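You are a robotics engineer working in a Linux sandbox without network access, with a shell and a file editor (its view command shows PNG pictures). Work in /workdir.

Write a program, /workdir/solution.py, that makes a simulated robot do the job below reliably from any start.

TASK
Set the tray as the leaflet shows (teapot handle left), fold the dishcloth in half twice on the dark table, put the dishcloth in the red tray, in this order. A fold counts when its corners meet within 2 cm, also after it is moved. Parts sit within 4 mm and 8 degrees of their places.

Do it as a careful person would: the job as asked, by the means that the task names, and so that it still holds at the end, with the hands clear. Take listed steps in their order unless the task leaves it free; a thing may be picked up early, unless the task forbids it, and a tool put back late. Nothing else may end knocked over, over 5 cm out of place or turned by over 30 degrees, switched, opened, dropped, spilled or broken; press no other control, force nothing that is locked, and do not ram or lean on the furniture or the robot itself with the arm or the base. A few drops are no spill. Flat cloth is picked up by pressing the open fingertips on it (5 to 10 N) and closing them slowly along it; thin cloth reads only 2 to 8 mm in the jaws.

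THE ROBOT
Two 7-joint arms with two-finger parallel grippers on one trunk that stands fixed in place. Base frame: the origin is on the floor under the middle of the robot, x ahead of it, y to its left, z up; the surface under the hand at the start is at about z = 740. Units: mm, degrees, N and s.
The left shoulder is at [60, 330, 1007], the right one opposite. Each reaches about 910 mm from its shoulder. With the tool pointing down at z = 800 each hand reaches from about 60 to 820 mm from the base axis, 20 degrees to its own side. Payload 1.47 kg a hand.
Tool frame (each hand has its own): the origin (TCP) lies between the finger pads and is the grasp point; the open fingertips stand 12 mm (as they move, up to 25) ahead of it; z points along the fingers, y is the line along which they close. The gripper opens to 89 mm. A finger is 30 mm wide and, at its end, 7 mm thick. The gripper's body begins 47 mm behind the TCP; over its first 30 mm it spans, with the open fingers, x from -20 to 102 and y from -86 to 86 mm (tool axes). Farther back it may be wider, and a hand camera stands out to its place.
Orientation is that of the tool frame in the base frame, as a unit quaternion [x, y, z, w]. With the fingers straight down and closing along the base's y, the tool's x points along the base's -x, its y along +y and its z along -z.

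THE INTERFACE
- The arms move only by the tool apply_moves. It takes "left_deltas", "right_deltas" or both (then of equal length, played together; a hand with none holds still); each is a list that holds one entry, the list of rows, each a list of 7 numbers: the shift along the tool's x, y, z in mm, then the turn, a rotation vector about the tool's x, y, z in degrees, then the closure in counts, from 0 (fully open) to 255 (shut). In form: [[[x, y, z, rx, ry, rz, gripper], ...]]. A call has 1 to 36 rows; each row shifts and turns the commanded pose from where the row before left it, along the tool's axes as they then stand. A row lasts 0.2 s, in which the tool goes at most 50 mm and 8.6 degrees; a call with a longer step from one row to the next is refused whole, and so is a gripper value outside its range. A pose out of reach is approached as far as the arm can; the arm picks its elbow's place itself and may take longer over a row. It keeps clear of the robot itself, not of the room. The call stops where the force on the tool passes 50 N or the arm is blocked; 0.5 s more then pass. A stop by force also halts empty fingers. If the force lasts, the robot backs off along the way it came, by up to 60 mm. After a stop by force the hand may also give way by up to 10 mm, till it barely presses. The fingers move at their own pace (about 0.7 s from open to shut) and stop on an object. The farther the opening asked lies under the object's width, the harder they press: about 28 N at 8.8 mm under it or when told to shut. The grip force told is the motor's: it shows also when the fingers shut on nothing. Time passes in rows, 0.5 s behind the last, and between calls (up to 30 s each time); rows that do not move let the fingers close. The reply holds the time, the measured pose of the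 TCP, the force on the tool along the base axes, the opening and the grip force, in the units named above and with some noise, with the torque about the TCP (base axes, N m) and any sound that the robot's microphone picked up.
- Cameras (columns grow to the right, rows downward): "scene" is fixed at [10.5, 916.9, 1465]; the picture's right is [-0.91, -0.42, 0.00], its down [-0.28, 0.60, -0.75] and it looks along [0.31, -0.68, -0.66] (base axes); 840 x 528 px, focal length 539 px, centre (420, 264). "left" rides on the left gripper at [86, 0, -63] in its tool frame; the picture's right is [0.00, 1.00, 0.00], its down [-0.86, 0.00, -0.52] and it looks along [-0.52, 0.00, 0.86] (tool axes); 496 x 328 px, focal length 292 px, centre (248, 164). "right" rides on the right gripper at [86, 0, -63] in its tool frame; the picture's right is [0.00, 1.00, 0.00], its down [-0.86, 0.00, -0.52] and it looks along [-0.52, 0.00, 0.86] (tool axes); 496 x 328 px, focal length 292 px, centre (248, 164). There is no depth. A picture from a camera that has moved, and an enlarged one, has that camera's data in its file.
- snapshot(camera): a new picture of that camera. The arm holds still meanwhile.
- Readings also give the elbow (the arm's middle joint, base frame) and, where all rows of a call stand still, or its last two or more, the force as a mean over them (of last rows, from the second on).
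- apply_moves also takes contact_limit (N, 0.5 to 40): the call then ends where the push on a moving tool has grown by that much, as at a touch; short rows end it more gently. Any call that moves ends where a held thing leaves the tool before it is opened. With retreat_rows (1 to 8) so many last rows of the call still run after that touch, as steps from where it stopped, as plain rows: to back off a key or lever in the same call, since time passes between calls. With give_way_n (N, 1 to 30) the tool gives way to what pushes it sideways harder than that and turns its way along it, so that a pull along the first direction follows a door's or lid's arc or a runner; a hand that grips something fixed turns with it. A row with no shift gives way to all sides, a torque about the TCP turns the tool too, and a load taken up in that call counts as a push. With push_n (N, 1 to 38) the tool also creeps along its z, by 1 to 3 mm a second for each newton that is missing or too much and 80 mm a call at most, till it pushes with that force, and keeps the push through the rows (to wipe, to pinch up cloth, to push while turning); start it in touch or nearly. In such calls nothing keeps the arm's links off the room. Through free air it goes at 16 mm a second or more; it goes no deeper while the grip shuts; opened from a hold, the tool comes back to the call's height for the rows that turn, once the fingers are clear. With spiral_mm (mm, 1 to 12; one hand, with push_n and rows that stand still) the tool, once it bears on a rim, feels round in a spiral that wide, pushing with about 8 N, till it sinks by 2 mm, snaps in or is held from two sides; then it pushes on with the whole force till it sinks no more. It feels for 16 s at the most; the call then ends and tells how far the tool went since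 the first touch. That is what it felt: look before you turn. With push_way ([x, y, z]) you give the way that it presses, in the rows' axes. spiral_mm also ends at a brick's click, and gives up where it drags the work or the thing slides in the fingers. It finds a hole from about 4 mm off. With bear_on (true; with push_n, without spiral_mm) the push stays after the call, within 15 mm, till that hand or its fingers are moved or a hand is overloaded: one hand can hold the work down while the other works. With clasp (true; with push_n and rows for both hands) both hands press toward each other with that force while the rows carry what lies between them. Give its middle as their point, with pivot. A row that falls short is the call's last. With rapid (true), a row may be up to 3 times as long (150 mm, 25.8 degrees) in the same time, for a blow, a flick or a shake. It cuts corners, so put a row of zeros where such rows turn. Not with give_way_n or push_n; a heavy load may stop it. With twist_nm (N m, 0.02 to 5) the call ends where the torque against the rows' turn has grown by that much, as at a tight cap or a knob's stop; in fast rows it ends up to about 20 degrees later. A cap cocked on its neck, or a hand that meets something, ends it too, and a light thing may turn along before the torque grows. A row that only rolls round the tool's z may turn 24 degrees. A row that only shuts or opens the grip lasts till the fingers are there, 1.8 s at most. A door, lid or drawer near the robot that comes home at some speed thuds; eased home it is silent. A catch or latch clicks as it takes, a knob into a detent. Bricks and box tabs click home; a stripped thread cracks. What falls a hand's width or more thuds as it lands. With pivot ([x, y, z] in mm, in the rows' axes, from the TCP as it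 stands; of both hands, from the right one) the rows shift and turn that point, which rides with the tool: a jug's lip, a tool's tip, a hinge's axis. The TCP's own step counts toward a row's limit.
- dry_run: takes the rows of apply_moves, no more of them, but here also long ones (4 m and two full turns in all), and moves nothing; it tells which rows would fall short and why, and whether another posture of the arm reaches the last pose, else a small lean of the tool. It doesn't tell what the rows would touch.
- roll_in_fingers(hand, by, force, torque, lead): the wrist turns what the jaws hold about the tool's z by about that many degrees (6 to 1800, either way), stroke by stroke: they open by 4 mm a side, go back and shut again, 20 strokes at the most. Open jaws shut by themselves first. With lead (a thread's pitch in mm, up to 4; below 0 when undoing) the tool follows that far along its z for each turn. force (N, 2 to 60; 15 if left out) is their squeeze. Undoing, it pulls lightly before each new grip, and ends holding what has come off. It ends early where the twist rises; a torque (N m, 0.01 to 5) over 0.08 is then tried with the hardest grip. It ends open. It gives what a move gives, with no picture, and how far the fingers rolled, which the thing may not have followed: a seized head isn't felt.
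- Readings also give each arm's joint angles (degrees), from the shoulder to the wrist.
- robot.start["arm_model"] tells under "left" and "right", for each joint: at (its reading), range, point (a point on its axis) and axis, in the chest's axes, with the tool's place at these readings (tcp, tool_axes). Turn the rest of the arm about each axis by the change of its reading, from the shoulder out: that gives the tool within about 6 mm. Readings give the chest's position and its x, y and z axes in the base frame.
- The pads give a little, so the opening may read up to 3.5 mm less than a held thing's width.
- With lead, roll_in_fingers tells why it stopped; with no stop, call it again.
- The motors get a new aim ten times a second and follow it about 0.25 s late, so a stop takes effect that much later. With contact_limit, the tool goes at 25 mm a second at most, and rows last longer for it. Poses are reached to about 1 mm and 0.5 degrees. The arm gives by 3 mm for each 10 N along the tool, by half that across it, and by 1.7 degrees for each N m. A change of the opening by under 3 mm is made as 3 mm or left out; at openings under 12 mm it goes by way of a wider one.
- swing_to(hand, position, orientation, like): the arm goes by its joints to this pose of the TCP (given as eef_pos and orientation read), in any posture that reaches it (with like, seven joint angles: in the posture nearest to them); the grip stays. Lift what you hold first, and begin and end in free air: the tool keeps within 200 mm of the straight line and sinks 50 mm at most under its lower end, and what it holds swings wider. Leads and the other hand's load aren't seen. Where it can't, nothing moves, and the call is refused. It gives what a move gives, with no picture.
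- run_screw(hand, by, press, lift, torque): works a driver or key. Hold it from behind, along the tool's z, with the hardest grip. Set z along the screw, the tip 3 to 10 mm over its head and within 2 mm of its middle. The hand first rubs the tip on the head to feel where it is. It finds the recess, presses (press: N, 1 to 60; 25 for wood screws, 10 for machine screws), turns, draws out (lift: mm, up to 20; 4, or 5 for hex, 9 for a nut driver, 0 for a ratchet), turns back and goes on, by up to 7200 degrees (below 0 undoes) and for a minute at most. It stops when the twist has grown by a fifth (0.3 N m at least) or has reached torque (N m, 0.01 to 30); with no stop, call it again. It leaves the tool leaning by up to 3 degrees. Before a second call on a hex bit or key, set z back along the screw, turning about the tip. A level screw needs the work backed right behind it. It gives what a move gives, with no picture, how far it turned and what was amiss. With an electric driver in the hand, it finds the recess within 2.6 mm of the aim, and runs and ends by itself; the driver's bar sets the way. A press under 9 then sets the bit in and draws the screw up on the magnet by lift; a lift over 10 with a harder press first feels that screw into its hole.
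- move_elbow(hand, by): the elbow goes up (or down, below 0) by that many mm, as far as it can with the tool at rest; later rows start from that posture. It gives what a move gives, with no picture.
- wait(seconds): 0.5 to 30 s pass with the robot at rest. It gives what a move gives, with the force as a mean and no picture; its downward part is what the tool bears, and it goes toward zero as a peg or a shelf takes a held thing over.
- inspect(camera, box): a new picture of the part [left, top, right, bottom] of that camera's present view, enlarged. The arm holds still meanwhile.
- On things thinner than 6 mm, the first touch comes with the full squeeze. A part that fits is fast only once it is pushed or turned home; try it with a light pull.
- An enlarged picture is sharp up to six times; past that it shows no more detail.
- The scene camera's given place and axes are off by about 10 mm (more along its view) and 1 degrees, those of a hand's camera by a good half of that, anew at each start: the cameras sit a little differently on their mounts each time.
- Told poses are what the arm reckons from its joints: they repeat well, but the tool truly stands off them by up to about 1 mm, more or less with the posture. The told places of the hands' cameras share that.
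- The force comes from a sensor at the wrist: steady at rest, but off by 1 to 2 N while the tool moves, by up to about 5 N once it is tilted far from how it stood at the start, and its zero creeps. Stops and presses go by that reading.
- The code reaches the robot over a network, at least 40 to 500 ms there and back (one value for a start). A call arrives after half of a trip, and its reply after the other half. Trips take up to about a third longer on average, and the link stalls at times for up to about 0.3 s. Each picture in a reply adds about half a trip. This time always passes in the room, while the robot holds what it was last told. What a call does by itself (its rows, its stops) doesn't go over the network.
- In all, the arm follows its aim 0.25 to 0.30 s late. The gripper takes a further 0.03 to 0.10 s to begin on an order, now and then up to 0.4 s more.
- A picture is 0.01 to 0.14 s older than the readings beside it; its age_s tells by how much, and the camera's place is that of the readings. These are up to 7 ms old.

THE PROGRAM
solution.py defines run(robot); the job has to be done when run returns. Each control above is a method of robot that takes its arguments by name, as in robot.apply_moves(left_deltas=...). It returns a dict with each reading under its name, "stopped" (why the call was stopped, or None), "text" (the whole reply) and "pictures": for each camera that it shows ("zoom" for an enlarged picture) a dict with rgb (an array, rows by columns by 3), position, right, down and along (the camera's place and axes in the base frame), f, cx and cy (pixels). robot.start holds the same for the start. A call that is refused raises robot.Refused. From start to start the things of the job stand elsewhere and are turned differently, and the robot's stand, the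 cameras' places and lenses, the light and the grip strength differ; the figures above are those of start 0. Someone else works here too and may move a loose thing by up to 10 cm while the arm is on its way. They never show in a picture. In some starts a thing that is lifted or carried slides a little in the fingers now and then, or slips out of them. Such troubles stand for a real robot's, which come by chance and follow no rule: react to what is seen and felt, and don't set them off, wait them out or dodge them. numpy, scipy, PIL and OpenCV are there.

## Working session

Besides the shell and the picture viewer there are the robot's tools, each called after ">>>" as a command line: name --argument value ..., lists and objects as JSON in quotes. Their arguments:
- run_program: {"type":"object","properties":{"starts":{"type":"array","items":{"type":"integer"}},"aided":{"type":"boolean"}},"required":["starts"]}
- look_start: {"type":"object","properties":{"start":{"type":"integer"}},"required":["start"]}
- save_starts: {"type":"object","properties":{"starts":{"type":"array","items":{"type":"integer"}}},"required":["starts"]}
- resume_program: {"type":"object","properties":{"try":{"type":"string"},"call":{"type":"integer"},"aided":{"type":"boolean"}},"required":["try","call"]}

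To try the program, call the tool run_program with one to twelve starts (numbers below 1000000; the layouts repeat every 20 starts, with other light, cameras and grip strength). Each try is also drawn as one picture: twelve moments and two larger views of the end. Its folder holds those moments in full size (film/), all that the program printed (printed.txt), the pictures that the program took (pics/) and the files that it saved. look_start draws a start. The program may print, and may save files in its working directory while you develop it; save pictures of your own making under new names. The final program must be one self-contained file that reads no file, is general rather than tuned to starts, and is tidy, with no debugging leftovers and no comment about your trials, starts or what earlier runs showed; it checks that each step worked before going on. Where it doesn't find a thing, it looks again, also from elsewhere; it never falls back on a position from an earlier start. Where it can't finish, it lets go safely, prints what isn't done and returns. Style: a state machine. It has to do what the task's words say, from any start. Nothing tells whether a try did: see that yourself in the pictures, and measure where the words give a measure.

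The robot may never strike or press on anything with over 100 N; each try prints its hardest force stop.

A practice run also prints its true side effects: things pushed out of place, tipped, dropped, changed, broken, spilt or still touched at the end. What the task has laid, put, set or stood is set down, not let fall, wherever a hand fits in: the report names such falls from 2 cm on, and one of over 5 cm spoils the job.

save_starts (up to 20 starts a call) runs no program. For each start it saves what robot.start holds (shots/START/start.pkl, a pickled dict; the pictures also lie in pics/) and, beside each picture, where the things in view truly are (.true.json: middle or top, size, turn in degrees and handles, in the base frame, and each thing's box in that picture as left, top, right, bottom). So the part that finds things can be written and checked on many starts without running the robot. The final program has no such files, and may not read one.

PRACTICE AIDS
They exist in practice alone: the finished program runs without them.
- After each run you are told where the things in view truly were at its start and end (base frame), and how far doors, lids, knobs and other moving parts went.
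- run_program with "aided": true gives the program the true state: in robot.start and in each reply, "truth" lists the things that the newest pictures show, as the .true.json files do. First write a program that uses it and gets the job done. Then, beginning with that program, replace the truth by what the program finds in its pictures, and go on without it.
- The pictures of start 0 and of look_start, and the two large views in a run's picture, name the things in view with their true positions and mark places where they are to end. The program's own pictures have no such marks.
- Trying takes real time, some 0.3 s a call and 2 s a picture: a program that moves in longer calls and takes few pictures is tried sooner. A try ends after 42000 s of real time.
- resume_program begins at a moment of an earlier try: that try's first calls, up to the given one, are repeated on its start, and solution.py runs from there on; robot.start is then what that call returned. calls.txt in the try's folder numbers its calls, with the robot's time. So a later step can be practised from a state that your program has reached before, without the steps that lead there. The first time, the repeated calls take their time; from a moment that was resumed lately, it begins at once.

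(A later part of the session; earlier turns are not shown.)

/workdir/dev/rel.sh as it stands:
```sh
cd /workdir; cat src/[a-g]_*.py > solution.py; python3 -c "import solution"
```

```bash
cd /workdir && cat runs/227_start1410/log.txt; sh dev/rel.sh; cat src/f_fold.py
```

```text
 ft 4 5 73
 ft 3 1 70
seek_tipped [613.2, 558.6, 761.1] 97.0 99.1 [(' caddy', [620.0, 527.0, 765.0], 90)]
take_tipped 50.0 38.9 [(' caddy', [616.0, 526.0, 765.0], 90)]
STOP 387.3 the move fell short [('left', [546.0, 566.0, 823.0], [-39.0, 77.0, 40.0, 26.0, 157.0, -89.0, -112.0])] ['left hand out of reach, approached as far as the arm can: row 3 (row 3: joint 6 at its end (1 is at the shoulder); short by 4.0 mm and 2.0 degrees)']
STOP 390.8 the move fell short [('left', [543.0, 571.0, 841.0], [-39.0, 78.0, 48.0, 23.0, 150.0, -92.0, -112.0])] ['left hand out of reach, approached as far as the arm can: row 3 (row 3: joint 6 at its end (1 is at the shoulder); short by 10.0 mm and 0.0 degrees)']
TROUBLE park the caddy had to be stood on a free spot 390 pic 26 66.4 88.8 [5.7, -35.9, 33.3, 90]
park 66.4 -17.1 []
STOP 393.7 the move fell short [('left', [541.0, 569.0, 879.0], [-42.0, 73.0, 51.0, 27.0, 148.0, -94.0, -109.0])] ['left hand out of reach, approached as far as the arm can: row 3 (row 3: joint 6 at its end (1 is at the shoulder); short by 18.0 mm and 0.0 degrees)']
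find_ find_ measu surve seek_ take_ park recov find_ find_ measu surve choos appro grip carry set_d check OK
[]


# ---------------------------------------------------------------- folding the cloth

class ClothFolding:
    """The states in which both hands fold the dishcloth and lay it in the red tray. Each returns the next.

    The first fold hangs the cloth from its middle line and draws it out double, its open edge toward the robot.
    The second turns the right half over the left, so that all four corners lie at the near left.
    """

    HEM = 46.5              # how much of the edge is gathered for the second fold
    LANDING = 56.0          # how far beyond the fingers that edge comes to lie
    VERY_SHORT = 23.0       # a top ply that ends shorter than this can't be kneaded into line
    LEFT_REACH = (335, -312)    # the farthest spot at which the left hand can take an edge

    def __init__(self, rig, table, then):
        self.rig, self.left, self.right, self.table, self.then = rig, rig.left, rig.right, table, then
        self.sheet = self.flat = self.hands = None
        self.folds, self.pulls, self.in_tray = 0, 0, False
        self.settled = self.draws = self.thin_bites = 0

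    def look_at(self, target, distance, yaw):
        return look_at(self.right, at(target, TABLE), distance, yaw, self.table.hulls())

    def measure(self, near, distance, height, yaws=(180, 120, 240)):
        """Looks at the cloth, from elsewhere if need be, till a view shows all of it."""
        for farther, yaw in enumerate(yaws):
            view = self.look_at(near, distance + 50 * farther, yaw)
            sheet = view and find_sheet(view, near, TABLE + height)
            if sheet and sheet.whole:
                self.sheet = sheet
                return sheet
            near = sheet.centre if sheet else near
        raise Trouble('the dishcloth was not seen whole')

    def travel(self, arm, goal, width):
        travel(arm, goal, self.table.hulls(), width=width)

    def withdraw_left(self):
        pose = self.left.pose
        self.left.move(pose.raised_to(max(pose.p[2], TABLE + 120)).shifted([-15, 50, 0]),
                       Pose(np.array([max(pose.p[0], 360), max(pose.p[1] + 200, 180), TABLE + 220]), pose.yaw))

    def check_leaflet(self):
        """Sees where the leaflet stands by now, since both hands are to work beside it."""
        self.table.locate_leaflet(self.left)
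        self.left.go_to_rest()
        return self.find_cloth

    def find_cloth(self):
        tray = self.table.tray.centre
        for spot in ((450, tray[1] - 350), (450, tray[1] - 550), (620, tray[1] - 350), (400, tray[1] - 200)):
            view = self.look_at(spot, 500, 120)
            self.sheet = view and find_sheet(view, spot)
            if self.sheet:
                return self.find_red_tray if self.right.calibrated else self.fit_camera
        raise Trouble('the dishcloth was not found')

    def fit_camera(self):
        """Looks at the pattern from three sides and from afar, which shows how the camera sits on the hand."""
        near = self.sheet.centre
        views = [self.look_at(near + X * ahead, distance, yaw)
                 for ahead, distance, yaw in ((0, 440, 270), (20, 480, 180), (60, 440, 90))]
        calibrate_on_cloth(self.right, views, near)
        if not self.right.calibrated:
            raise Trouble("the dishcloth's pattern was not seen well")
        calibrate_on_cloth(self.right, views + [self.look_at(near + [20, -200, 0], 500, 180)], near)
        return self.find_red_tray

    def locate_red_tray(self):
        known, cloth = self.table.red_tray, self.sheet.centre
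        for spot in (known.centre if known else cloth - Y * 270, cloth - Y * 330, cloth + [150, -270, 0]):
            view = self.look_at(spot, 430, 180)
            red = view and find_red_tray(view, spot)
            if red:
                self.table.red_tray = red
                return red
        raise Trouble('the red tray was not found')

    def find_red_tray(self):
        self.locate_red_tray()
        return self.assess

    def assess(self):
        """Tells from the cloth's size how far the folding has got."""
        sheet = self.measure(self.sheet.centre + X * 60, 440, 1.5, (90, 180, 270))
        if sheet.size.min() > 230 and (not self.flat or sheet.measures(self.flat.size, 35, 15)):
            if clearance(sheet.edge, self.table.leaflet.hull()) < 0 and self.pulls < 3:
                return self.free_cloth
            self.flat, self.folds = self.flat or sheet, 0
            return self.take_middle
        if not self.flat:
            raise Trouble('the dishcloth does not lie open')
        if self.table.red_tray.holds(sheet.centre[None]):
            return self.check_in_tray
        return self.check_double if sheet.size[1] > 0.75 * self.flat.size[1] else self.check_stack

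    def free_cloth(self):
        """Slides the cloth out from under the leaflet's foot, which the right hand keeps from coming along.

        The left hand pulls evenly with a finger on either side of the caught threads, lest the weave be skewed.
        """
        sheet, leaflet, away = self.sheet, self.table.leaflet, -self.sheet.x
        stop = Hold(leaflet.foot_near(sheet.centre) + away * 10, leaflet.turn + 180, 22)
        hold = Hold(sheet.ends(stop.p, away)[1] - away * 30 + sheet.y * 4, sheet.turn)
        drag = EdgeGrip(self.rig, {self.left: hold}, -sheet.y, 36, 0)
        self.pulls += 1
        self.right.go_to_rest()
        self.travel(self.left, drag.over(self.left, 60), drag.opening)
        self.travel(self.right, stop.pose(70, 0, away * 20), 0)
        self.right.must(stop.pose(4, 0, away * 20), stop.pose(4), pace=5, contact_limit=6)
        drag.bear_down(outer_share=0.5)
        drag.move(lambda arm, hold: [arm.pose.shifted(away * 30)], pace=4, hold=1, push_n=drag.FORCE, bear_on=True)
        drag.rise(60)
        self.withdraw_left()
        self.right.move(stop.pose(70, 0, away * 30), pace=15)
        return self.assess

    def take_middle(self):
        """Pinches both ends of the middle line."""
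        sheet = self.sheet
        right, left = sheet.ends(sheet.centre, sheet.y)
        right = sheet.middle(right + sheet.y * 22, sheet.x) - sheet.x
        left = sheet.middle(left - sheet.y * 22, sheet.x) - sheet.x / 2
        yaw = heading(left - right)
        self.hands = Hands(self.rig, {self.right: Hold(right, yaw), self.left: Hold(left, yaw)})
        for arm, hold in self.hands.holds.items():
            self.travel(arm, hold.pose(100, 46), 46)
        self.confirm_unmoved()
        self.hands.pinch(46)
        if not self.hands.have_cloth():
            raise Trouble('the fingers did not get hold of the dishcloth')
        return self.lay_double

    def confirm_unmoved(self):
        """Sees, from over the cloth, that its squares still are where they were measured, however it billows."""
        view = self.right.look()
        for billow in (0, 6, 12):
            squares = blue_squares(Plan(view, self.sheet.centre + Z * billow, 220))
            if len(squares) and np.percentile(cdist(squares[:, :2], self.sheet.squares[:, :2]).min(1), 70) < 8:
                return
        raise Trouble('the dishcloth is not where it was')

    def lay_double(self):
        """Lifts the cloth till both halves hang, and draws them out on the table beside the red tray."""
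        hands, red, length = self.hands, self.table.red_tray, self.sheet.size[0] / 2 - 27
        half = apart(*(hold.p for hold in hands.holds.values())) / 2
        x = min(red.centre[0] - 85, self.LEFT_REACH[0]) + 140
        y = max(red.hull()[:, 1].max() + 44, self.LEFT_REACH[1]) + self.sheet.size[1] / 2
        hands.holds = {self.right: Hold(at((x, y - half), TABLE), 90), self.left: Hold(at((x, y + half), TABLE), 90)}
        run = X * (1.15 * length + 25)
        hands.must(lambda arm, hold: [arm.pose.raised_to(hold.pose(length + 15).p[2]), hold.pose(length + 15, 0, -run)],
                   pace=25, hold=4)
        hands.must(lambda arm, hold: [hold.pose(length - 15, 0, X * 40 - run), hold.pose(10)], pace=18, hold=1)
        hands.move(lambda arm, hold: [Step(width=25), Step(rows=2), arm.pose.shifted([25, 0, 12]),
                                      arm.pose.shifted([30, 0, 80])], pace=15)
        self.withdraw_left()
        self.sheet.centre = at((x - 70, y), TABLE)
        return self.check_double

    def check_double(self):
        """Halves that are out of line make the outline longer or wider than half the cloth."""
        sheet = self.measure(self.sheet.centre, 340, 3)
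        self.folds = int(sheet.measures(self.flat.size / [2, 1], (8, 30), (15, 22)))
        if not self.folds:
            raise Trouble("the first fold's corners do not meet")
        return self.take_edge

    def take_edge(self):
        """Grips the right edge, the right hand by the crease and the left by the loose corners."""
        sheet, hem = self.sheet, self.HEM
        near, far = sheet.ends(sheet.centre - sheet.y * 105, sheet.x)
        holds = {self.right: Hold(sheet.ends(far - sheet.x * 25, sheet.y)[0] + sheet.y * hem, sheet.turn + 180, -14),
                 self.left: Hold(sheet.ends(near + sheet.x * 28, sheet.y)[0] + sheet.y * hem, sheet.turn)}
        self.hands = grip = EdgeGrip(self.rig, holds, -sheet.y, hem + 7, 2)
        self.travel(self.right, grip.over(self.right, 100), grip.opening)
        self.travel(self.left, grip.over(self.left, 110).shifted(Y * 150), grip.opening)
        self.left.move(grip.over(self.left, 100))
        self.confirm_unmoved()
        grip.take()
        if grip.have_cloth() and self.left.width > 3.3:
            grip.must(lambda arm, hold: [hold.pose(25, 0, sheet.y * 15), hold.pose(48, 0, sheet.y * 45)],
                      pace=12, hold=2)
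            spot = holds[self.left].p
            if cloth_share(self.left.look(), spot - sheet.y * 12, spot + sheet.y * 85) < 0.1:
                return self.turn_over
            grip.move(lambda arm, hold: [hold.pose(25, 0, sheet.y * 15)], pace=12)
        grip.give_back()
        raise Trouble('the fingers did not get both plies of the dishcloth')

    def turn_over(self):
        """Carries the edge over the left half, which slides a little meanwhile.

        The hands then creep on till they see that both ends of the crease have rolled to the middle of the cloth.
        """
        sheet, hands, x, y = self.sheet, self.hands, self.sheet.x, self.sheet.y
        half = apart(*sheet.ends(sheet.centre, y)) / 2
        hands.holds = {arm: hold._replace(p=sheet.ends(hold.p, y)[1] - y * (self.LANDING + 24) - x * 2)
                       for arm, hold in hands.holds.items()}
        corners = {self.left: sheet.corner(-1, 1), self.right: sheet.corner(1, 1)}
        hands.must(lambda arm, hold: [hold.pose(48)], pace=12, hold=2)
        for _ in range(10):
            shorts, lacks = [], []
            for arm, outward, aim in ((self.left, -x, -1.2), (self.right, x, 6)):
                view = arm.look()
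                slide = corner_slide(view, corners[arm], outward, y)
                if slide is not None:
                    corners[arm] = corners[arm] + slide
                    hands.shift(x * (slide @ x) * (arm is self.left))
                past = corner_slide(view, at(corners[arm] - y * half, TABLE + 8), outward, -y)
                shorts.append((corners[arm] - hands.holds[arm].p) @ y - self.LANDING)
                lacks.append(shorts[-1] - 5 if past is None else aim - past @ y)
            wanted = np.minimum(np.multiply(lacks, 1.4), lacks[0] + 0.3 * lacks[1])
            steps = np.clip(wanted, np.subtract(shorts, 28), np.add(shorts, 8)).clip(0, 9)
            for arm, step in zip(corners, steps):
                hands.holds[arm] = hands.holds[arm].moved(y * step)
            hands.must(lambda arm, hold: [hold.pose(48)], pace=8, hold=2)
            if max(steps) < 1.5:
                break
        hands.shift(y * 10)
        hands.must(lambda arm, hold: [hold.pose(15)], pace=8, hold=1)
        return self.smooth

    def smooth(self):
        """Opens the jaws forward, brushes the gathered edge over with the trailing fingers and strokes it flat."""
        hands, x, y = self.hands, self.sheet.x, self.sheet.y
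        corner = Hold(hands.holds[self.left].p + y * 20 + x * 10, self.sheet.turn + 90)
        hands.move(lambda arm, hold: [Step(hold.pose(15, w, y * (w - 4) / 2), w) for w in (14, 24, 35, 46)],
                   pace=12, hold=2)
        hands.move(lambda arm, hold: [hold.pose(11, 46, y * 21), hold.pose(11, 46, y * 36),
                                      Step(hold.pose(13, 24, y * 50), 24, 5)], pace=6, hold=1)
        hands.shift(-y * 30)
        hands.stroke_flat(y)
        self.right.move(self.right.pose.shifted([40, -220, 120]))
        self.left.move(Step(corner.pose(50, 44), 44))
        Hands(self.rig, {self.left: corner}).knead()
        self.withdraw_left()
        self.sheet.centre = self.sheet.centre + y * self.sheet.size[1] / 4
        return self.check_stack

    def top_corner(self):
        """The corner of the stack's top ply, known by its pattern."""
        flat, sheet = self.flat, self.sheet
        margin = flat.corner(1, -1) - flat.last_square(1, -1)
        return sheet.last_square(-1, 1) - turned(margin, sheet.turn - flat.turn)

    def stagger(self):
        """The way from the top ply's corner to that of the whole stack, which the outline rounds off."""
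        sheet = self.sheet
        return sheet.corner(-1, 1) - sheet.x * 2 + sheet.y * 3 - self.top_corner()

    def corner_gap(self):
        """About how far apart the corners lie: plies that are out of line show at the top corner or in the size."""
        excess = self.sheet.size - self.flat.size / 2 - [0, 2]
        return max(np.linalg.norm(self.stagger() + Z * 6), 2 * abs(excess).max())

    def top_is_short(self, by=15):
        """Whether the top ply ends short of the others. It seems very short where its last squares don't show."""
        return by < self.stagger() @ self.sheet.y < 38

    def needs_draw(self, by):
        """A top ply that is only a little short gets one draw, as more would drive the next ply too far."""
        return self.draws < 2 and self.top_is_short(self.VERY_SHORT if self.draws else by)

    def check_stack(self):
        self.measure(self.sheet.centre, 330, 9)
        self.folds = 1 + (self.corner_gap() < 20)
        return self.draw_top if self.needs_draw(15) else self.take_stack

    def draw_top(self):
        """Draws the top ply toward the other corners."""
        sheet = self.sheet
        self.draws += 1
        across, along = np.clip(self.stagger() @ sheet.x + 5, -8, 8), self.stagger() @ sheet.y
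        hand = self.hand_over(self.top_corner() + sheet.y * 3)
        if along > self.VERY_SHORT:
            hand.pluck(sheet.x * across + sheet.y * min(along - 10, 22))
        else:
            hand.knead(sheet.x * across + sheet.y * 14)
        return self.check_in_tray if self.in_tray else self.check_stack

    def take_stack(self):
        """Takes the second crease by its faces. The jaws shut evenly on its loop, so that no ply is dragged."""
        sheet, arm = self.sheet, self.right
        self.locate_red_tray()
        beak = Beak(arm, at(sheet.ends(sheet.centre, sheet.y)[0], TABLE), sheet.turn)
        self.travel(arm, beak.step(-14, 80, 34).pose, 34)
        self.confirm_unmoved()
        beak.take(max(42 - 5 * self.thin_bites, 32))
        if arm.width < (2.7 if self.thin_bites < 3 else 2):
            beak.give_back()
            self.thin_bites += 1
            raise Trouble('the fingers did not get all plies of the folded dishcloth', self.check_stack)
        self.hands, self.thin_bites = beak, 0
        is_loose = self.corner_gap() > 17.5 and not self.top_is_short()
        return self.settle if is_loose and self.settled < 2 else self.lay_in_tray

    def settle(self):
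        """Draws the stack a little way by its lifted crease: the plies fall into line, and the top one draws back."""
        beak = self.hands
        self.right.must(beak.step(10, 58), beak.step(-5, 42, lean=30), pace=12, hold=1)
        beak.set_down(-20, 7)
        self.settled += 1
        self.hand_over(self.measure(self.sheet.centre - self.sheet.y * 30, 330, 9).corner(-1, 1)).knead()
        return self.check_stack

    def lay_in_tray(self):
        """Draws the stack over the tray's rim and sets its crease down by the far side."""
        red = self.table.red_tray
        beak = Beak(self.right, red.centre, red.turn)
        self.right.must(beak.step(190, 58), beak.step(95, 62), beak.step(20, 56), beak.step(-45, 42, lean=30),
                        pace=12, hold=1)
        beak.set_down(-60, 12)
        self.sheet.centre, self.draws = red.centre, 0
        return self.flatten

    def hand_over(self, corner):
        """Brings the right hand over the stack by this corner, its jaws across the bend that the grip left there."""
        sheet, red = self.sheet, self.table.red_tray
        spot = corner + sheet.x * 38 - sheet.y * 28
        if red.holds(sheet.centre[None]):
            spot = red.centre + turned(np.clip(turned(spot - red.centre, -red.turn), -64, 64), red.turn)
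        hold = Hold(spot, sheet.turn + 90)
        self.travel(self.right, hold.pose(50, 44), 44)
        return Hands(self.rig, {self.right: hold})

    def flatten(self):
        self.locate_red_tray()
        self.hand_over(self.measure(self.sheet.centre, 330, 14).corner(-1, 1)).knead()
        return self.check_in_tray

    def check_in_tray(self):
        self.in_tray = self.locate_red_tray().holds(self.measure(self.sheet.centre, 330, 14).edge)
        self.folds = 1 + (self.corner_gap() < 20)
        return self.draw_top if self.in_tray and self.top_is_short(17) and self.draws < 2 else self.then

    def left_undone(self):
        steps = (("the first fold's corners do not meet", self.folds > 0),
                 ("the second fold's corners do not meet", self.folds > 1),
                 ('the dishcloth is not in the red tray', self.in_tray))
        return [lack for lack, done in steps if not done]

    def let_go(self):
        """Lowers cloth that is still held, opens the fingers and lifts both hands clear."""
        arms = self.left, self.right
        holding = [arm for arm in arms if arm.asked < 1 < arm.width]
        if holding:
            self.rig.move({arm: [arm.pose.raised_to(TABLE + 40)] for arm in holding}, pace=5, contact_limit=8)
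            self.rig.move({arm: [Step(width=40)] for arm in holding}, hold=3)
        self.rig.move({arm: [arm.pose.raised_to(max(arm.pose.p[2], TABLE + 140))] for arm in arms}, pace=20)
        if self.left.pose.p[1] < 170:
            self.withdraw_left()

    def recover(self):
        self.let_go()
        self.right.go_to_rest()
        return self.check_leaflet
```

```bash
cd /workdir && cat src/d_cloth.py
```

```text
# ---------------------------------------------------------------- seeing the cloth

def blueness(plan):
    rgb = plan.blur(plan.rgb, 0.8) + 8
    return np.log(rgb[..., 2] / rgb[..., 0])


def blue_squares(plan):
    """The dark squares of the check pattern: the largest group of blue spots at the pattern's pitch."""
    blue = blueness(plan)
    spots = plan.blur(blue, 2.5) - plan.blur(blue, 7)
    inside = cv2.erode(plan.seen.astype(np.uint8), plan.disc(8), borderValue=0) > 0
    cells = plan.peaks(np.where(inside & (plan.blur(blue, 2.5) > 0.2), spots, 0), 0.12, 9)
    if len(cells) < 6:
        return np.zeros((0, 3))
    gaps = np.linalg.norm(cells[:, None] - cells, axis=2) * plan.scale
    linked = (abs(gaps - 30) < 6).astype(int)
    linked *= ((linked @ linked * (abs(gaps - 42) < 7)) >= 2).any(1)
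    groups = connected_components(linked * linked.T, directed=False)[1]
    cells = cells[groups == np.bincount(groups).argmax()]
    i, j = cells.T
    steps = [(spots[i + a, j + b] - spots[i - a, j - b])
             / (4 * spots[i, j] - 2 * spots[i + a, j + b] - 2 * spots[i - a, j - b]) for a, b in ((1, 0), (0, 1))]
    return plan.place(cells + np.clip(np.transpose(steps), -0.5, 0.5))


class Sheet:
    """The cloth's outline, with the rectangle round it: x and y are that rectangle's axes."""

    def __init__(self, edge, squares, whole):
        self.edge, self.squares, self.whole = edge, squares, whole
        centre, _, angle = cv2.minAreaRect(edge[:, :2].astype(np.float32))
        self.centre, self.turn = at(centre, edge[0, 2]), (angle + 45) % 90 - 45
        self.x, self.y = way(self.turn), way(self.turn + 90)
        self.size = np.array([np.ptp(edge @ self.x), np.ptp(edge @ self.y)])

    def ends(self, point, axis):
        """Where the line through the point along the axis leaves the cloth, behind and ahead."""
        along, aside = (self.edge - point) @ axis, (self.edge - point) @ np.cross(Z, axis)
        along = along[abs(aside) < abs(aside).min() + 10]
        middle = (along.min() + along.max()) / 2
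        return point + axis * np.median(along[along <= middle]), point + axis * np.median(along[along >= middle])

    def middle(self, point, axis):
        return np.mean(self.ends(point, axis), axis=0)

    def corner(self, sx, sy):
        """The outline's corner on the side of these signs of x and y."""
        return self.edge[(self.edge @ (sx * self.x + sy * self.y)).argmax()]

    def last_square(self, sx, sy):
        """Where the top ply's last row of squares meets its last column, on the side of these signs."""
        axes = np.array([sx * self.x, sy * self.y])
        spots = (self.squares - self.centre) @ axes.T
        last = spots[spots.sum(1).argmax()]
        return self.centre + spots[np.linalg.norm(spots - last, axis=1) < 50].max(0) @ axes

    def trimmed_edge(self):
        """The outline without what merely touches the cloth: each side ends where a good part of it ends."""
        pattern = Sheet(self.squares, self.squares, True)
        axes = np.array([pattern.x, pattern.y])
        reaches = [[(self.ends(square, axis) - pattern.centre) @ axis for axis in axes] for square in self.squares]
        behind, ahead = np.percentile(np.abs(reaches), 25, axis=0).T + 3
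        return pattern.centre + np.clip((self.edge - pattern.centre) @ axes.T, -behind, ahead) @ axes

    def measures(self, size, under, over):
        return bool(np.all((self.size > size - under) & (self.size < size + over)))


def find_sheet(view, near, z=TABLE + 1.5):
    """The cloth as this view shows it, or None."""
    plan = Plan(view, at(near, z), 330)
    squares = blue_squares(plan)
    if len(squares) < 6:
        return None
    checked = np.zeros(plan.seen.shape, np.uint8)
    cv2.fillConvexPoly(checked, cv2.convexHull(plan.cell(squares)[:, ::-1].astype(np.int32)), 1)
    blue, light = blueness(plan), plan.rgb.mean(2)
    white, bright = np.percentile(blue[checked > 0], 15), np.median(light[checked > 0])
    around = cv2.dilate(checked, plan.disc(70)) & plan.seen
    ground = np.median(blue[(around > 0) & (blue < white - 0.15)])
    mask = around & (blue > white - min((white - ground) / 2, 0.35)) & (light > 0.3 * bright)
    mask = cv2.morphologyEx(mask, cv2.MORPH_OPEN, plan.disc(3))
    labels = cv2.connectedComponents(mask, connectivity=4)[1]
    mask = (labels == np.bincount(labels[(checked & mask) > 0]).argmax()).astype(np.uint8)
    contour = max(cv2.findContours(mask, cv2.RETR_EXTERNAL, cv2.CHAIN_APPROX_NONE)[0], key=len)[:, 0, ::-1]
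    hidden = cv2.dilate(1 - around, plan.disc(3))

    def sheet_with(edge):
        return Sheet(edge, squares, hidden[tuple(np.clip(plan.cell(edge), 0, len(hidden) - 1).T)].mean() < 0.02)

    sheet = sheet_with(plan.place(contour))
    return sheet if sheet.whole else sheet_with(sheet.trimmed_edge())


def calibrate_on_cloth(arm, views, near):
    """Fits the camera's mount to the pattern's squares. Till there is a first fit, the outline helps to match them."""
    sightings, marks = [], None
    for view in filter(None, views):
        sheet = find_sheet(view, near)
        if sheet:
            places = sheet.squares if arm.calibrated else sheet.squares - sheet.centre
            marks = places if marks is None else marks
            gaps = cdist(places, marks)
            good = gaps.min(1) < 11
            sightings.append((view, gaps.argmin(1)[good], view.project(sheet.squares[good]), sheet.centre[2]))
    if len(sightings) > 1:
        calibrate(arm, sightings)


def corner_slide(view, near, x, y):
    """How far the cloth's corner that points along x + y has slid from near; None where it doesn't show."""
    plan = Plan(view, near, 60, 0.5)
    offsets = plan.place(np.indices(plan.seen.shape).transpose(1, 2, 0)) - near
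    along_x, along_y = offsets @ x, offsets @ y
    tone = plan.blur(shade(plan.rgb, 2 * BLUE - 1.5 * RED), 0.6)
    cloth, table = plan.seen & (along_x < -15) & (along_y < -12), plan.seen & (abs(along_x - 25) < 10)
    if min(cloth.sum(), table.sum()) < 200 or np.median(tone[cloth]) < np.median(tone[table]) + 0.3:
        return None
    mask = plan.seen & (tone > (np.median(tone[cloth]) + np.median(tone[table])) / 2)
    labels = cv2.connectedComponents(cv2.morphologyEx(mask.astype(np.uint8), cv2.MORPH_OPEN, plan.disc(1)))[1]
    mask = labels == np.bincount(labels[cloth], labels[cloth] > 0).argmax()
    offset = offsets[mask][(along_x + along_y)[mask].argmax()]
    return offset if np.linalg.norm(offset) < 35 else None


def cloth_share(view, spot, sample):
    """How much of the table round the spot has the colour that the cloth has round the sample."""
    here, there = (Plan(view, p, 30) for p in (spot, sample))
    white = np.percentile(blueness(there)[there.seen], 25)
    return float(np.mean(blueness(here)[here.seen] > white - 0.18))


class RedTray(NamedTuple):
    centre: np.ndarray
    turn: float

    HALF, HEIGHT = np.array([120.0, 100.0]), 30.0

    def hull(self):
        rim = turned(rectangle(self.HALF - 4)[0][::3], self.turn) + self.centre
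        return np.array([(x, y, 5, TABLE + self.HEIGHT) for x, y, _ in rim])

    def holds(self, points):
        return bool(np.all(abs(turned(points - self.centre, -self.turn)[:, :2]) < self.HALF))


def find_red_tray(view, near):
    """The red tray as this view shows it, or None."""
    slopes = Slopes(Plan(view, at(near, TABLE + RedTray.HEIGHT), 400, 2.5), RED - GREEN)
    score, centre, turn = slopes.best(*rectangle(RedTray.HALF), range(-90, 90, 2))
    return RedTray(at(centre, TABLE), turn) if score > 0.5 else None


# ---------------------------------------------------------------- handling the cloth

class Hold(NamedTuple):
    """Where and how a hand holds the cloth; p is the spot under the fingertips."""
    p: np.ndarray
    yaw: float
    pitch: float = 0.0

    def moved(self, by):
        return self._replace(p=self.p + by)

    def pose(self, height, width=0.0, shift=0.0, roll=0.0):
        """The pose with the lowest edge of the fingertips this high over the table."""
        point = at(self.p + shift, TABLE + height + 15 * abs(np.sin(np.radians(self.pitch))))
        return tips_at(point, width, self.yaw, self.pitch, roll)


class Beak(NamedTuple):
    """A hand that leans away from a crease and takes it by its faces. Depths count from the spot into the cloth."""
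    arm: Arm
    spot: np.ndarray
    turn: float

    def step(self, depth, height, width=0.0, lean=42.0):
        """The step that brings the lower fingertip to this depth and height."""
        gap = max(width, 4)
        pose = tips_at(self.spot + turned([0, depth, height], self.turn), gap, self.turn + 180, roll=-lean)
        return Step(pose.shifted(Z * 7 * np.sin(np.radians(lean)) - pose.axes[:, 1] * gap / 2), width)

    def take(self, lean):
        """Feels for the table before the crease, slides the lower finger under it while the jaws shut, and lifts it.

        With less lean the upper finger lands farther in, so the bite is deeper, but the top ply is dragged more.
        """
        arm, bite = self.arm, 10 / np.sin(np.radians(lean))
        arm.must(self.step(-14, 6, 34, lean), pace=15, hold=2)
        arm.move(self.step(-14, -6, 34, lean), pace=1, contact_limit=3)
        level = arm.pose.p[2] - self.step(-14, 0, 34, lean).pose.p[2] + 0.8
        arm.move(self.step(-14, level, 34, lean), self.step(6, level, bite, lean), pace=3, hold=1)
        arm.move(self.step(6 + bite, level, 0, lean), pace=3, hold=3)
        arm.move(self.step(20, 20), pace=12, hold=2)

    def give_back(self):
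        self.arm.move(self.step(20, 3), self.step(5, 3, 24), self.step(-14, 3, 34), self.step(-20, 80, 34),
                      pace=6, hold=1)

    def set_down(self, depth, height):
        arm = self.arm
        arm.move(self.step(depth, height + 10, lean=15), self.step(depth, height, lean=15), pace=5, contact_limit=8)
        opened = arm.pose.shifted(self.step(0, 0, 25, 15).pose.p - self.step(0, 0, 0, 15).pose.p)
        arm.move(Step(opened, 25, 3), self.step(depth - 13, height + 28, 25, 15),
                 self.step(depth - 20, height + 68, 25, 10), pace=6, hold=1)


class Hands:
    """One hand or both, each with its hold, moving as one."""

    def __init__(self, rig, holds):
        self.rig, self.holds = rig, holds

    def move(self, steps, **options):
        """Runs steps(arm, hold) on each arm."""
        return self.rig.move({arm: steps(arm, hold) for arm, hold in self.holds.items()}, **options)

    def must(self, steps, **options):
        self.rig.must({arm: steps(arm, hold) for arm, hold in self.holds.items()}, **options)

    def shift(self, by):
        self.holds = {arm: hold.moved(by) for arm, hold in self.holds.items()}

    def press(self, force, rows):
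        self.move(lambda arm, hold: [Step(rows=rows)], push_n=force, bear_on=True)

    def rise(self, by):
        self.move(lambda arm, hold: [arm.pose.shifted(Z * by)], pace=15, hold=1)

    def have_cloth(self):
        return all(1 < arm.width < 16 for arm in self.holds)

    def rub(self, widths, force, drift=0.0):
        """Takes the jaws through these openings while the fingertips keep pressing on the cloth and drift aside."""
        def steps(arm, _):
            return [Step(arm.pose.shifted(Z * (fingertip(max(w, 14)) - fingertip(arm.asked))
                                          + drift * done / len(widths)), w) for done, w in enumerate(widths, 1)]

        self.move(steps, hold=2, push_n=force, bear_on=True)

    def pinch(self, opening):
        """Gathers a single ply into a ridge under each hand, shuts on it and lifts it a little."""
        self.must(lambda arm, hold: [Step(hold.pose(40, opening), opening)], hold=2)
        self.must(lambda arm, hold: [hold.pose(4, opening)], pace=8, hold=1)
        self.press(7, 3)
        self.rub([*np.linspace(opening, 14, int((opening - 14) / 6) + 2)[1:], 0], 7)
        self.move(lambda arm, hold: [hold.pose(35)], pace=15, hold=1)

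    def stroke_flat(self, toward, lean=5.7, force=5):
        """Pins the cloth with one finger of each hand while the other opens over it, rising as it goes."""
        def shut(hold, height):
            return Step(hold.pose(height, roll=lean * np.sign(way(hold.yaw + 90) @ toward)), 0)

        def opened(arm, width):
            ahead = arm.pose.axes[:, 2] * (fingertip(0) - fingertip(width))
            return Step(arm.pose.shifted(ahead + (toward + Z * np.radians(lean)) * width / 2), width)

        self.move(lambda arm, hold: [arm.pose.shifted(Z * 37), shut(hold, 50)], pace=25, hold=1)
        self.move(lambda arm, hold: [shut(hold, 10)], pace=10, hold=1)
        self.press(force, 5)
        self.move(lambda arm, hold: [opened(arm, width) for width in np.linspace(14, 70, 9)],
                  hold=2, push_n=force, bear_on=True)
        self.move(lambda arm, hold: [arm.pose.shifted(Z * 14), Step(width=84), Step(width=74),
                                     arm.pose.shifted(Z * 50)], pace=12, hold=1)

    def alight(self):
        """Sets the open fingertips lightly on the stack. False where they meet something else above it."""
        if self.move(lambda arm, hold: [hold.pose(18, 44)], pace=5, contact_limit=6):
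            return False
        self.press(4, 10)
        return True

    def knead(self, drift=0.0):
        """Ruffles the top ply and spreads it again, which takes out a curl.

        The top ply goes along with all of the drift, the lower ones with about two thirds of it.
        """
        if self.alight():
            self.rub((36, 28, 20, 28, 36, 44), 4, drift)
        self.rise(60)

    def pluck(self, draw):
        """Pinches the top ply, draws it aside and spreads it again. The next ply may come along and get a pleat."""
        if self.alight():
            self.rub((36, 29, 21, 14, 0), 4)
            self.move(lambda arm, hold: [arm.pose.shifted(by) for by in (Z * 10, Z * 10 + draw, Z * 2 + draw)],
                      pace=4, hold=1)
            self.press(4, 5)
            self.rub((14, 21, 29, 36, 44), 4)
        self.rise(60)


class EdgeGrip(Hands):
    """A grip on all plies of an edge, of which a plain pinch takes only the top one.

    One finger stays on the cloth at the hold. The other starts on the table beyond the edge, which lies toward out,
    and shoves the edge up into an arch between the jaws.
    """

    FORCE = 10.0

    def __init__(self, rig, holds, out, opening, plies):
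        super().__init__(rig, holds)
        self.out, self.opening, self.plies = out, opening, plies
        self.drop = dict.fromkeys(holds, 0.85 * plies)      # how far the outer fingertip stands below the inner

    def roll(self, arm, width):
        side = np.sign(way(self.holds[arm].yaw + 90) @ self.out)
        return float(-side * np.degrees(self.drop[arm] / (max(width, 20) + 7)))

    def over(self, arm, height):
        return self.holds[arm].pose(height, self.opening, self.out * self.opening / 2, self.roll(arm, self.opening))

    def outer_share(self, arm, unloaded):
        """The share of the hand's push that its outer finger bears."""
        force, torque = np.array([arm.reading('force'), arm.reading('ft_torque')]) - unloaded
        torque = torque * 1000 - np.cross(arm.pose.axes[:, 2] * fingertip(arm.width), force)
        return 0.5 + torque @ np.cross(self.out, Z) / max(force[2], 1) / (arm.width + 7)

    def bear_down(self, outer_share):
        """Presses the open fingers down, and rolls each hand till both its fingers bear."""
        self.must(lambda arm, hold: [Step(self.over(arm, 25), self.opening)], hold=2)
        self.must(lambda arm, hold: [self.over(arm, 2 * self.plies + 4)], pace=8, hold=3)
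        unloaded = {arm: [arm.reading('force'), arm.reading('ft_torque')] for arm in self.holds}
        self.press(self.FORCE, 7)
        for _ in range(4):
            excess = {arm: self.outer_share(arm, unloaded[arm]) - outer_share for arm in self.holds}
            uneven = [arm for arm in self.holds if abs(excess[arm]) >= 0.13]
            if not uneven:
                break
            before = {arm: self.roll(arm, self.opening) for arm in self.holds}
            for arm in uneven:
                self.drop[arm] -= np.clip(2 * excess[arm], -0.8, 0.8)
            self.move(lambda arm, hold: [arm.pose.rolled(self.roll(arm, self.opening) - before[arm])],
                      hold=5, push_n=self.FORCE, bear_on=True)

    def stroke(self, widths, force):
        """Takes the jaws through these openings while the inner fingers stay where they are."""
        def step(arm, width):
            first, last = max(arm.asked, 4), max(width, 4)
            pose = arm.pose.rolled(self.roll(arm, last) - self.roll(arm, first))
            return Step(pose.shifted(arm.pose.axes[:, 2] * (fingertip(first) - fingertip(last))
                                     + self.out * (last - first) / 2), width)

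        self.move(lambda arm, hold: [step(arm, width) for width in widths], hold=2, push_n=force, bear_on=True)

    def take(self):
        self.bear_down(outer_share=0.3)
        last = 8 + 3 * self.plies
        self.stroke([*np.linspace(self.opening, last, int((self.opening - last) / 5) + 2)[1:], 0], self.FORCE)
        self.move(lambda arm, hold: [hold.pose(16 + 2 * self.plies)], pace=8, hold=2)

    def give_back(self):
        """Sets the edge down, lets the arch spring open and strokes it flat."""
        height = 2 * self.plies + 4
        self.move(lambda arm, hold: [hold.pose(height)] + [Step(hold.pose(height, w, self.out * (w - 4) / 2), w)
                                                           for w in np.linspace(20, self.opening, 4)], pace=8, hold=3)
        self.shift(-self.out * 30)
        self.stroke_flat(self.out, lean=4)
```

```bash
cd /workdir && sh dev/rel.sh && md5sum solution.py && awk 'length>120' solution.py | wc -l
```

```text
31ffb7af160fed97c2aef97c639ac563  solution.py
0
```

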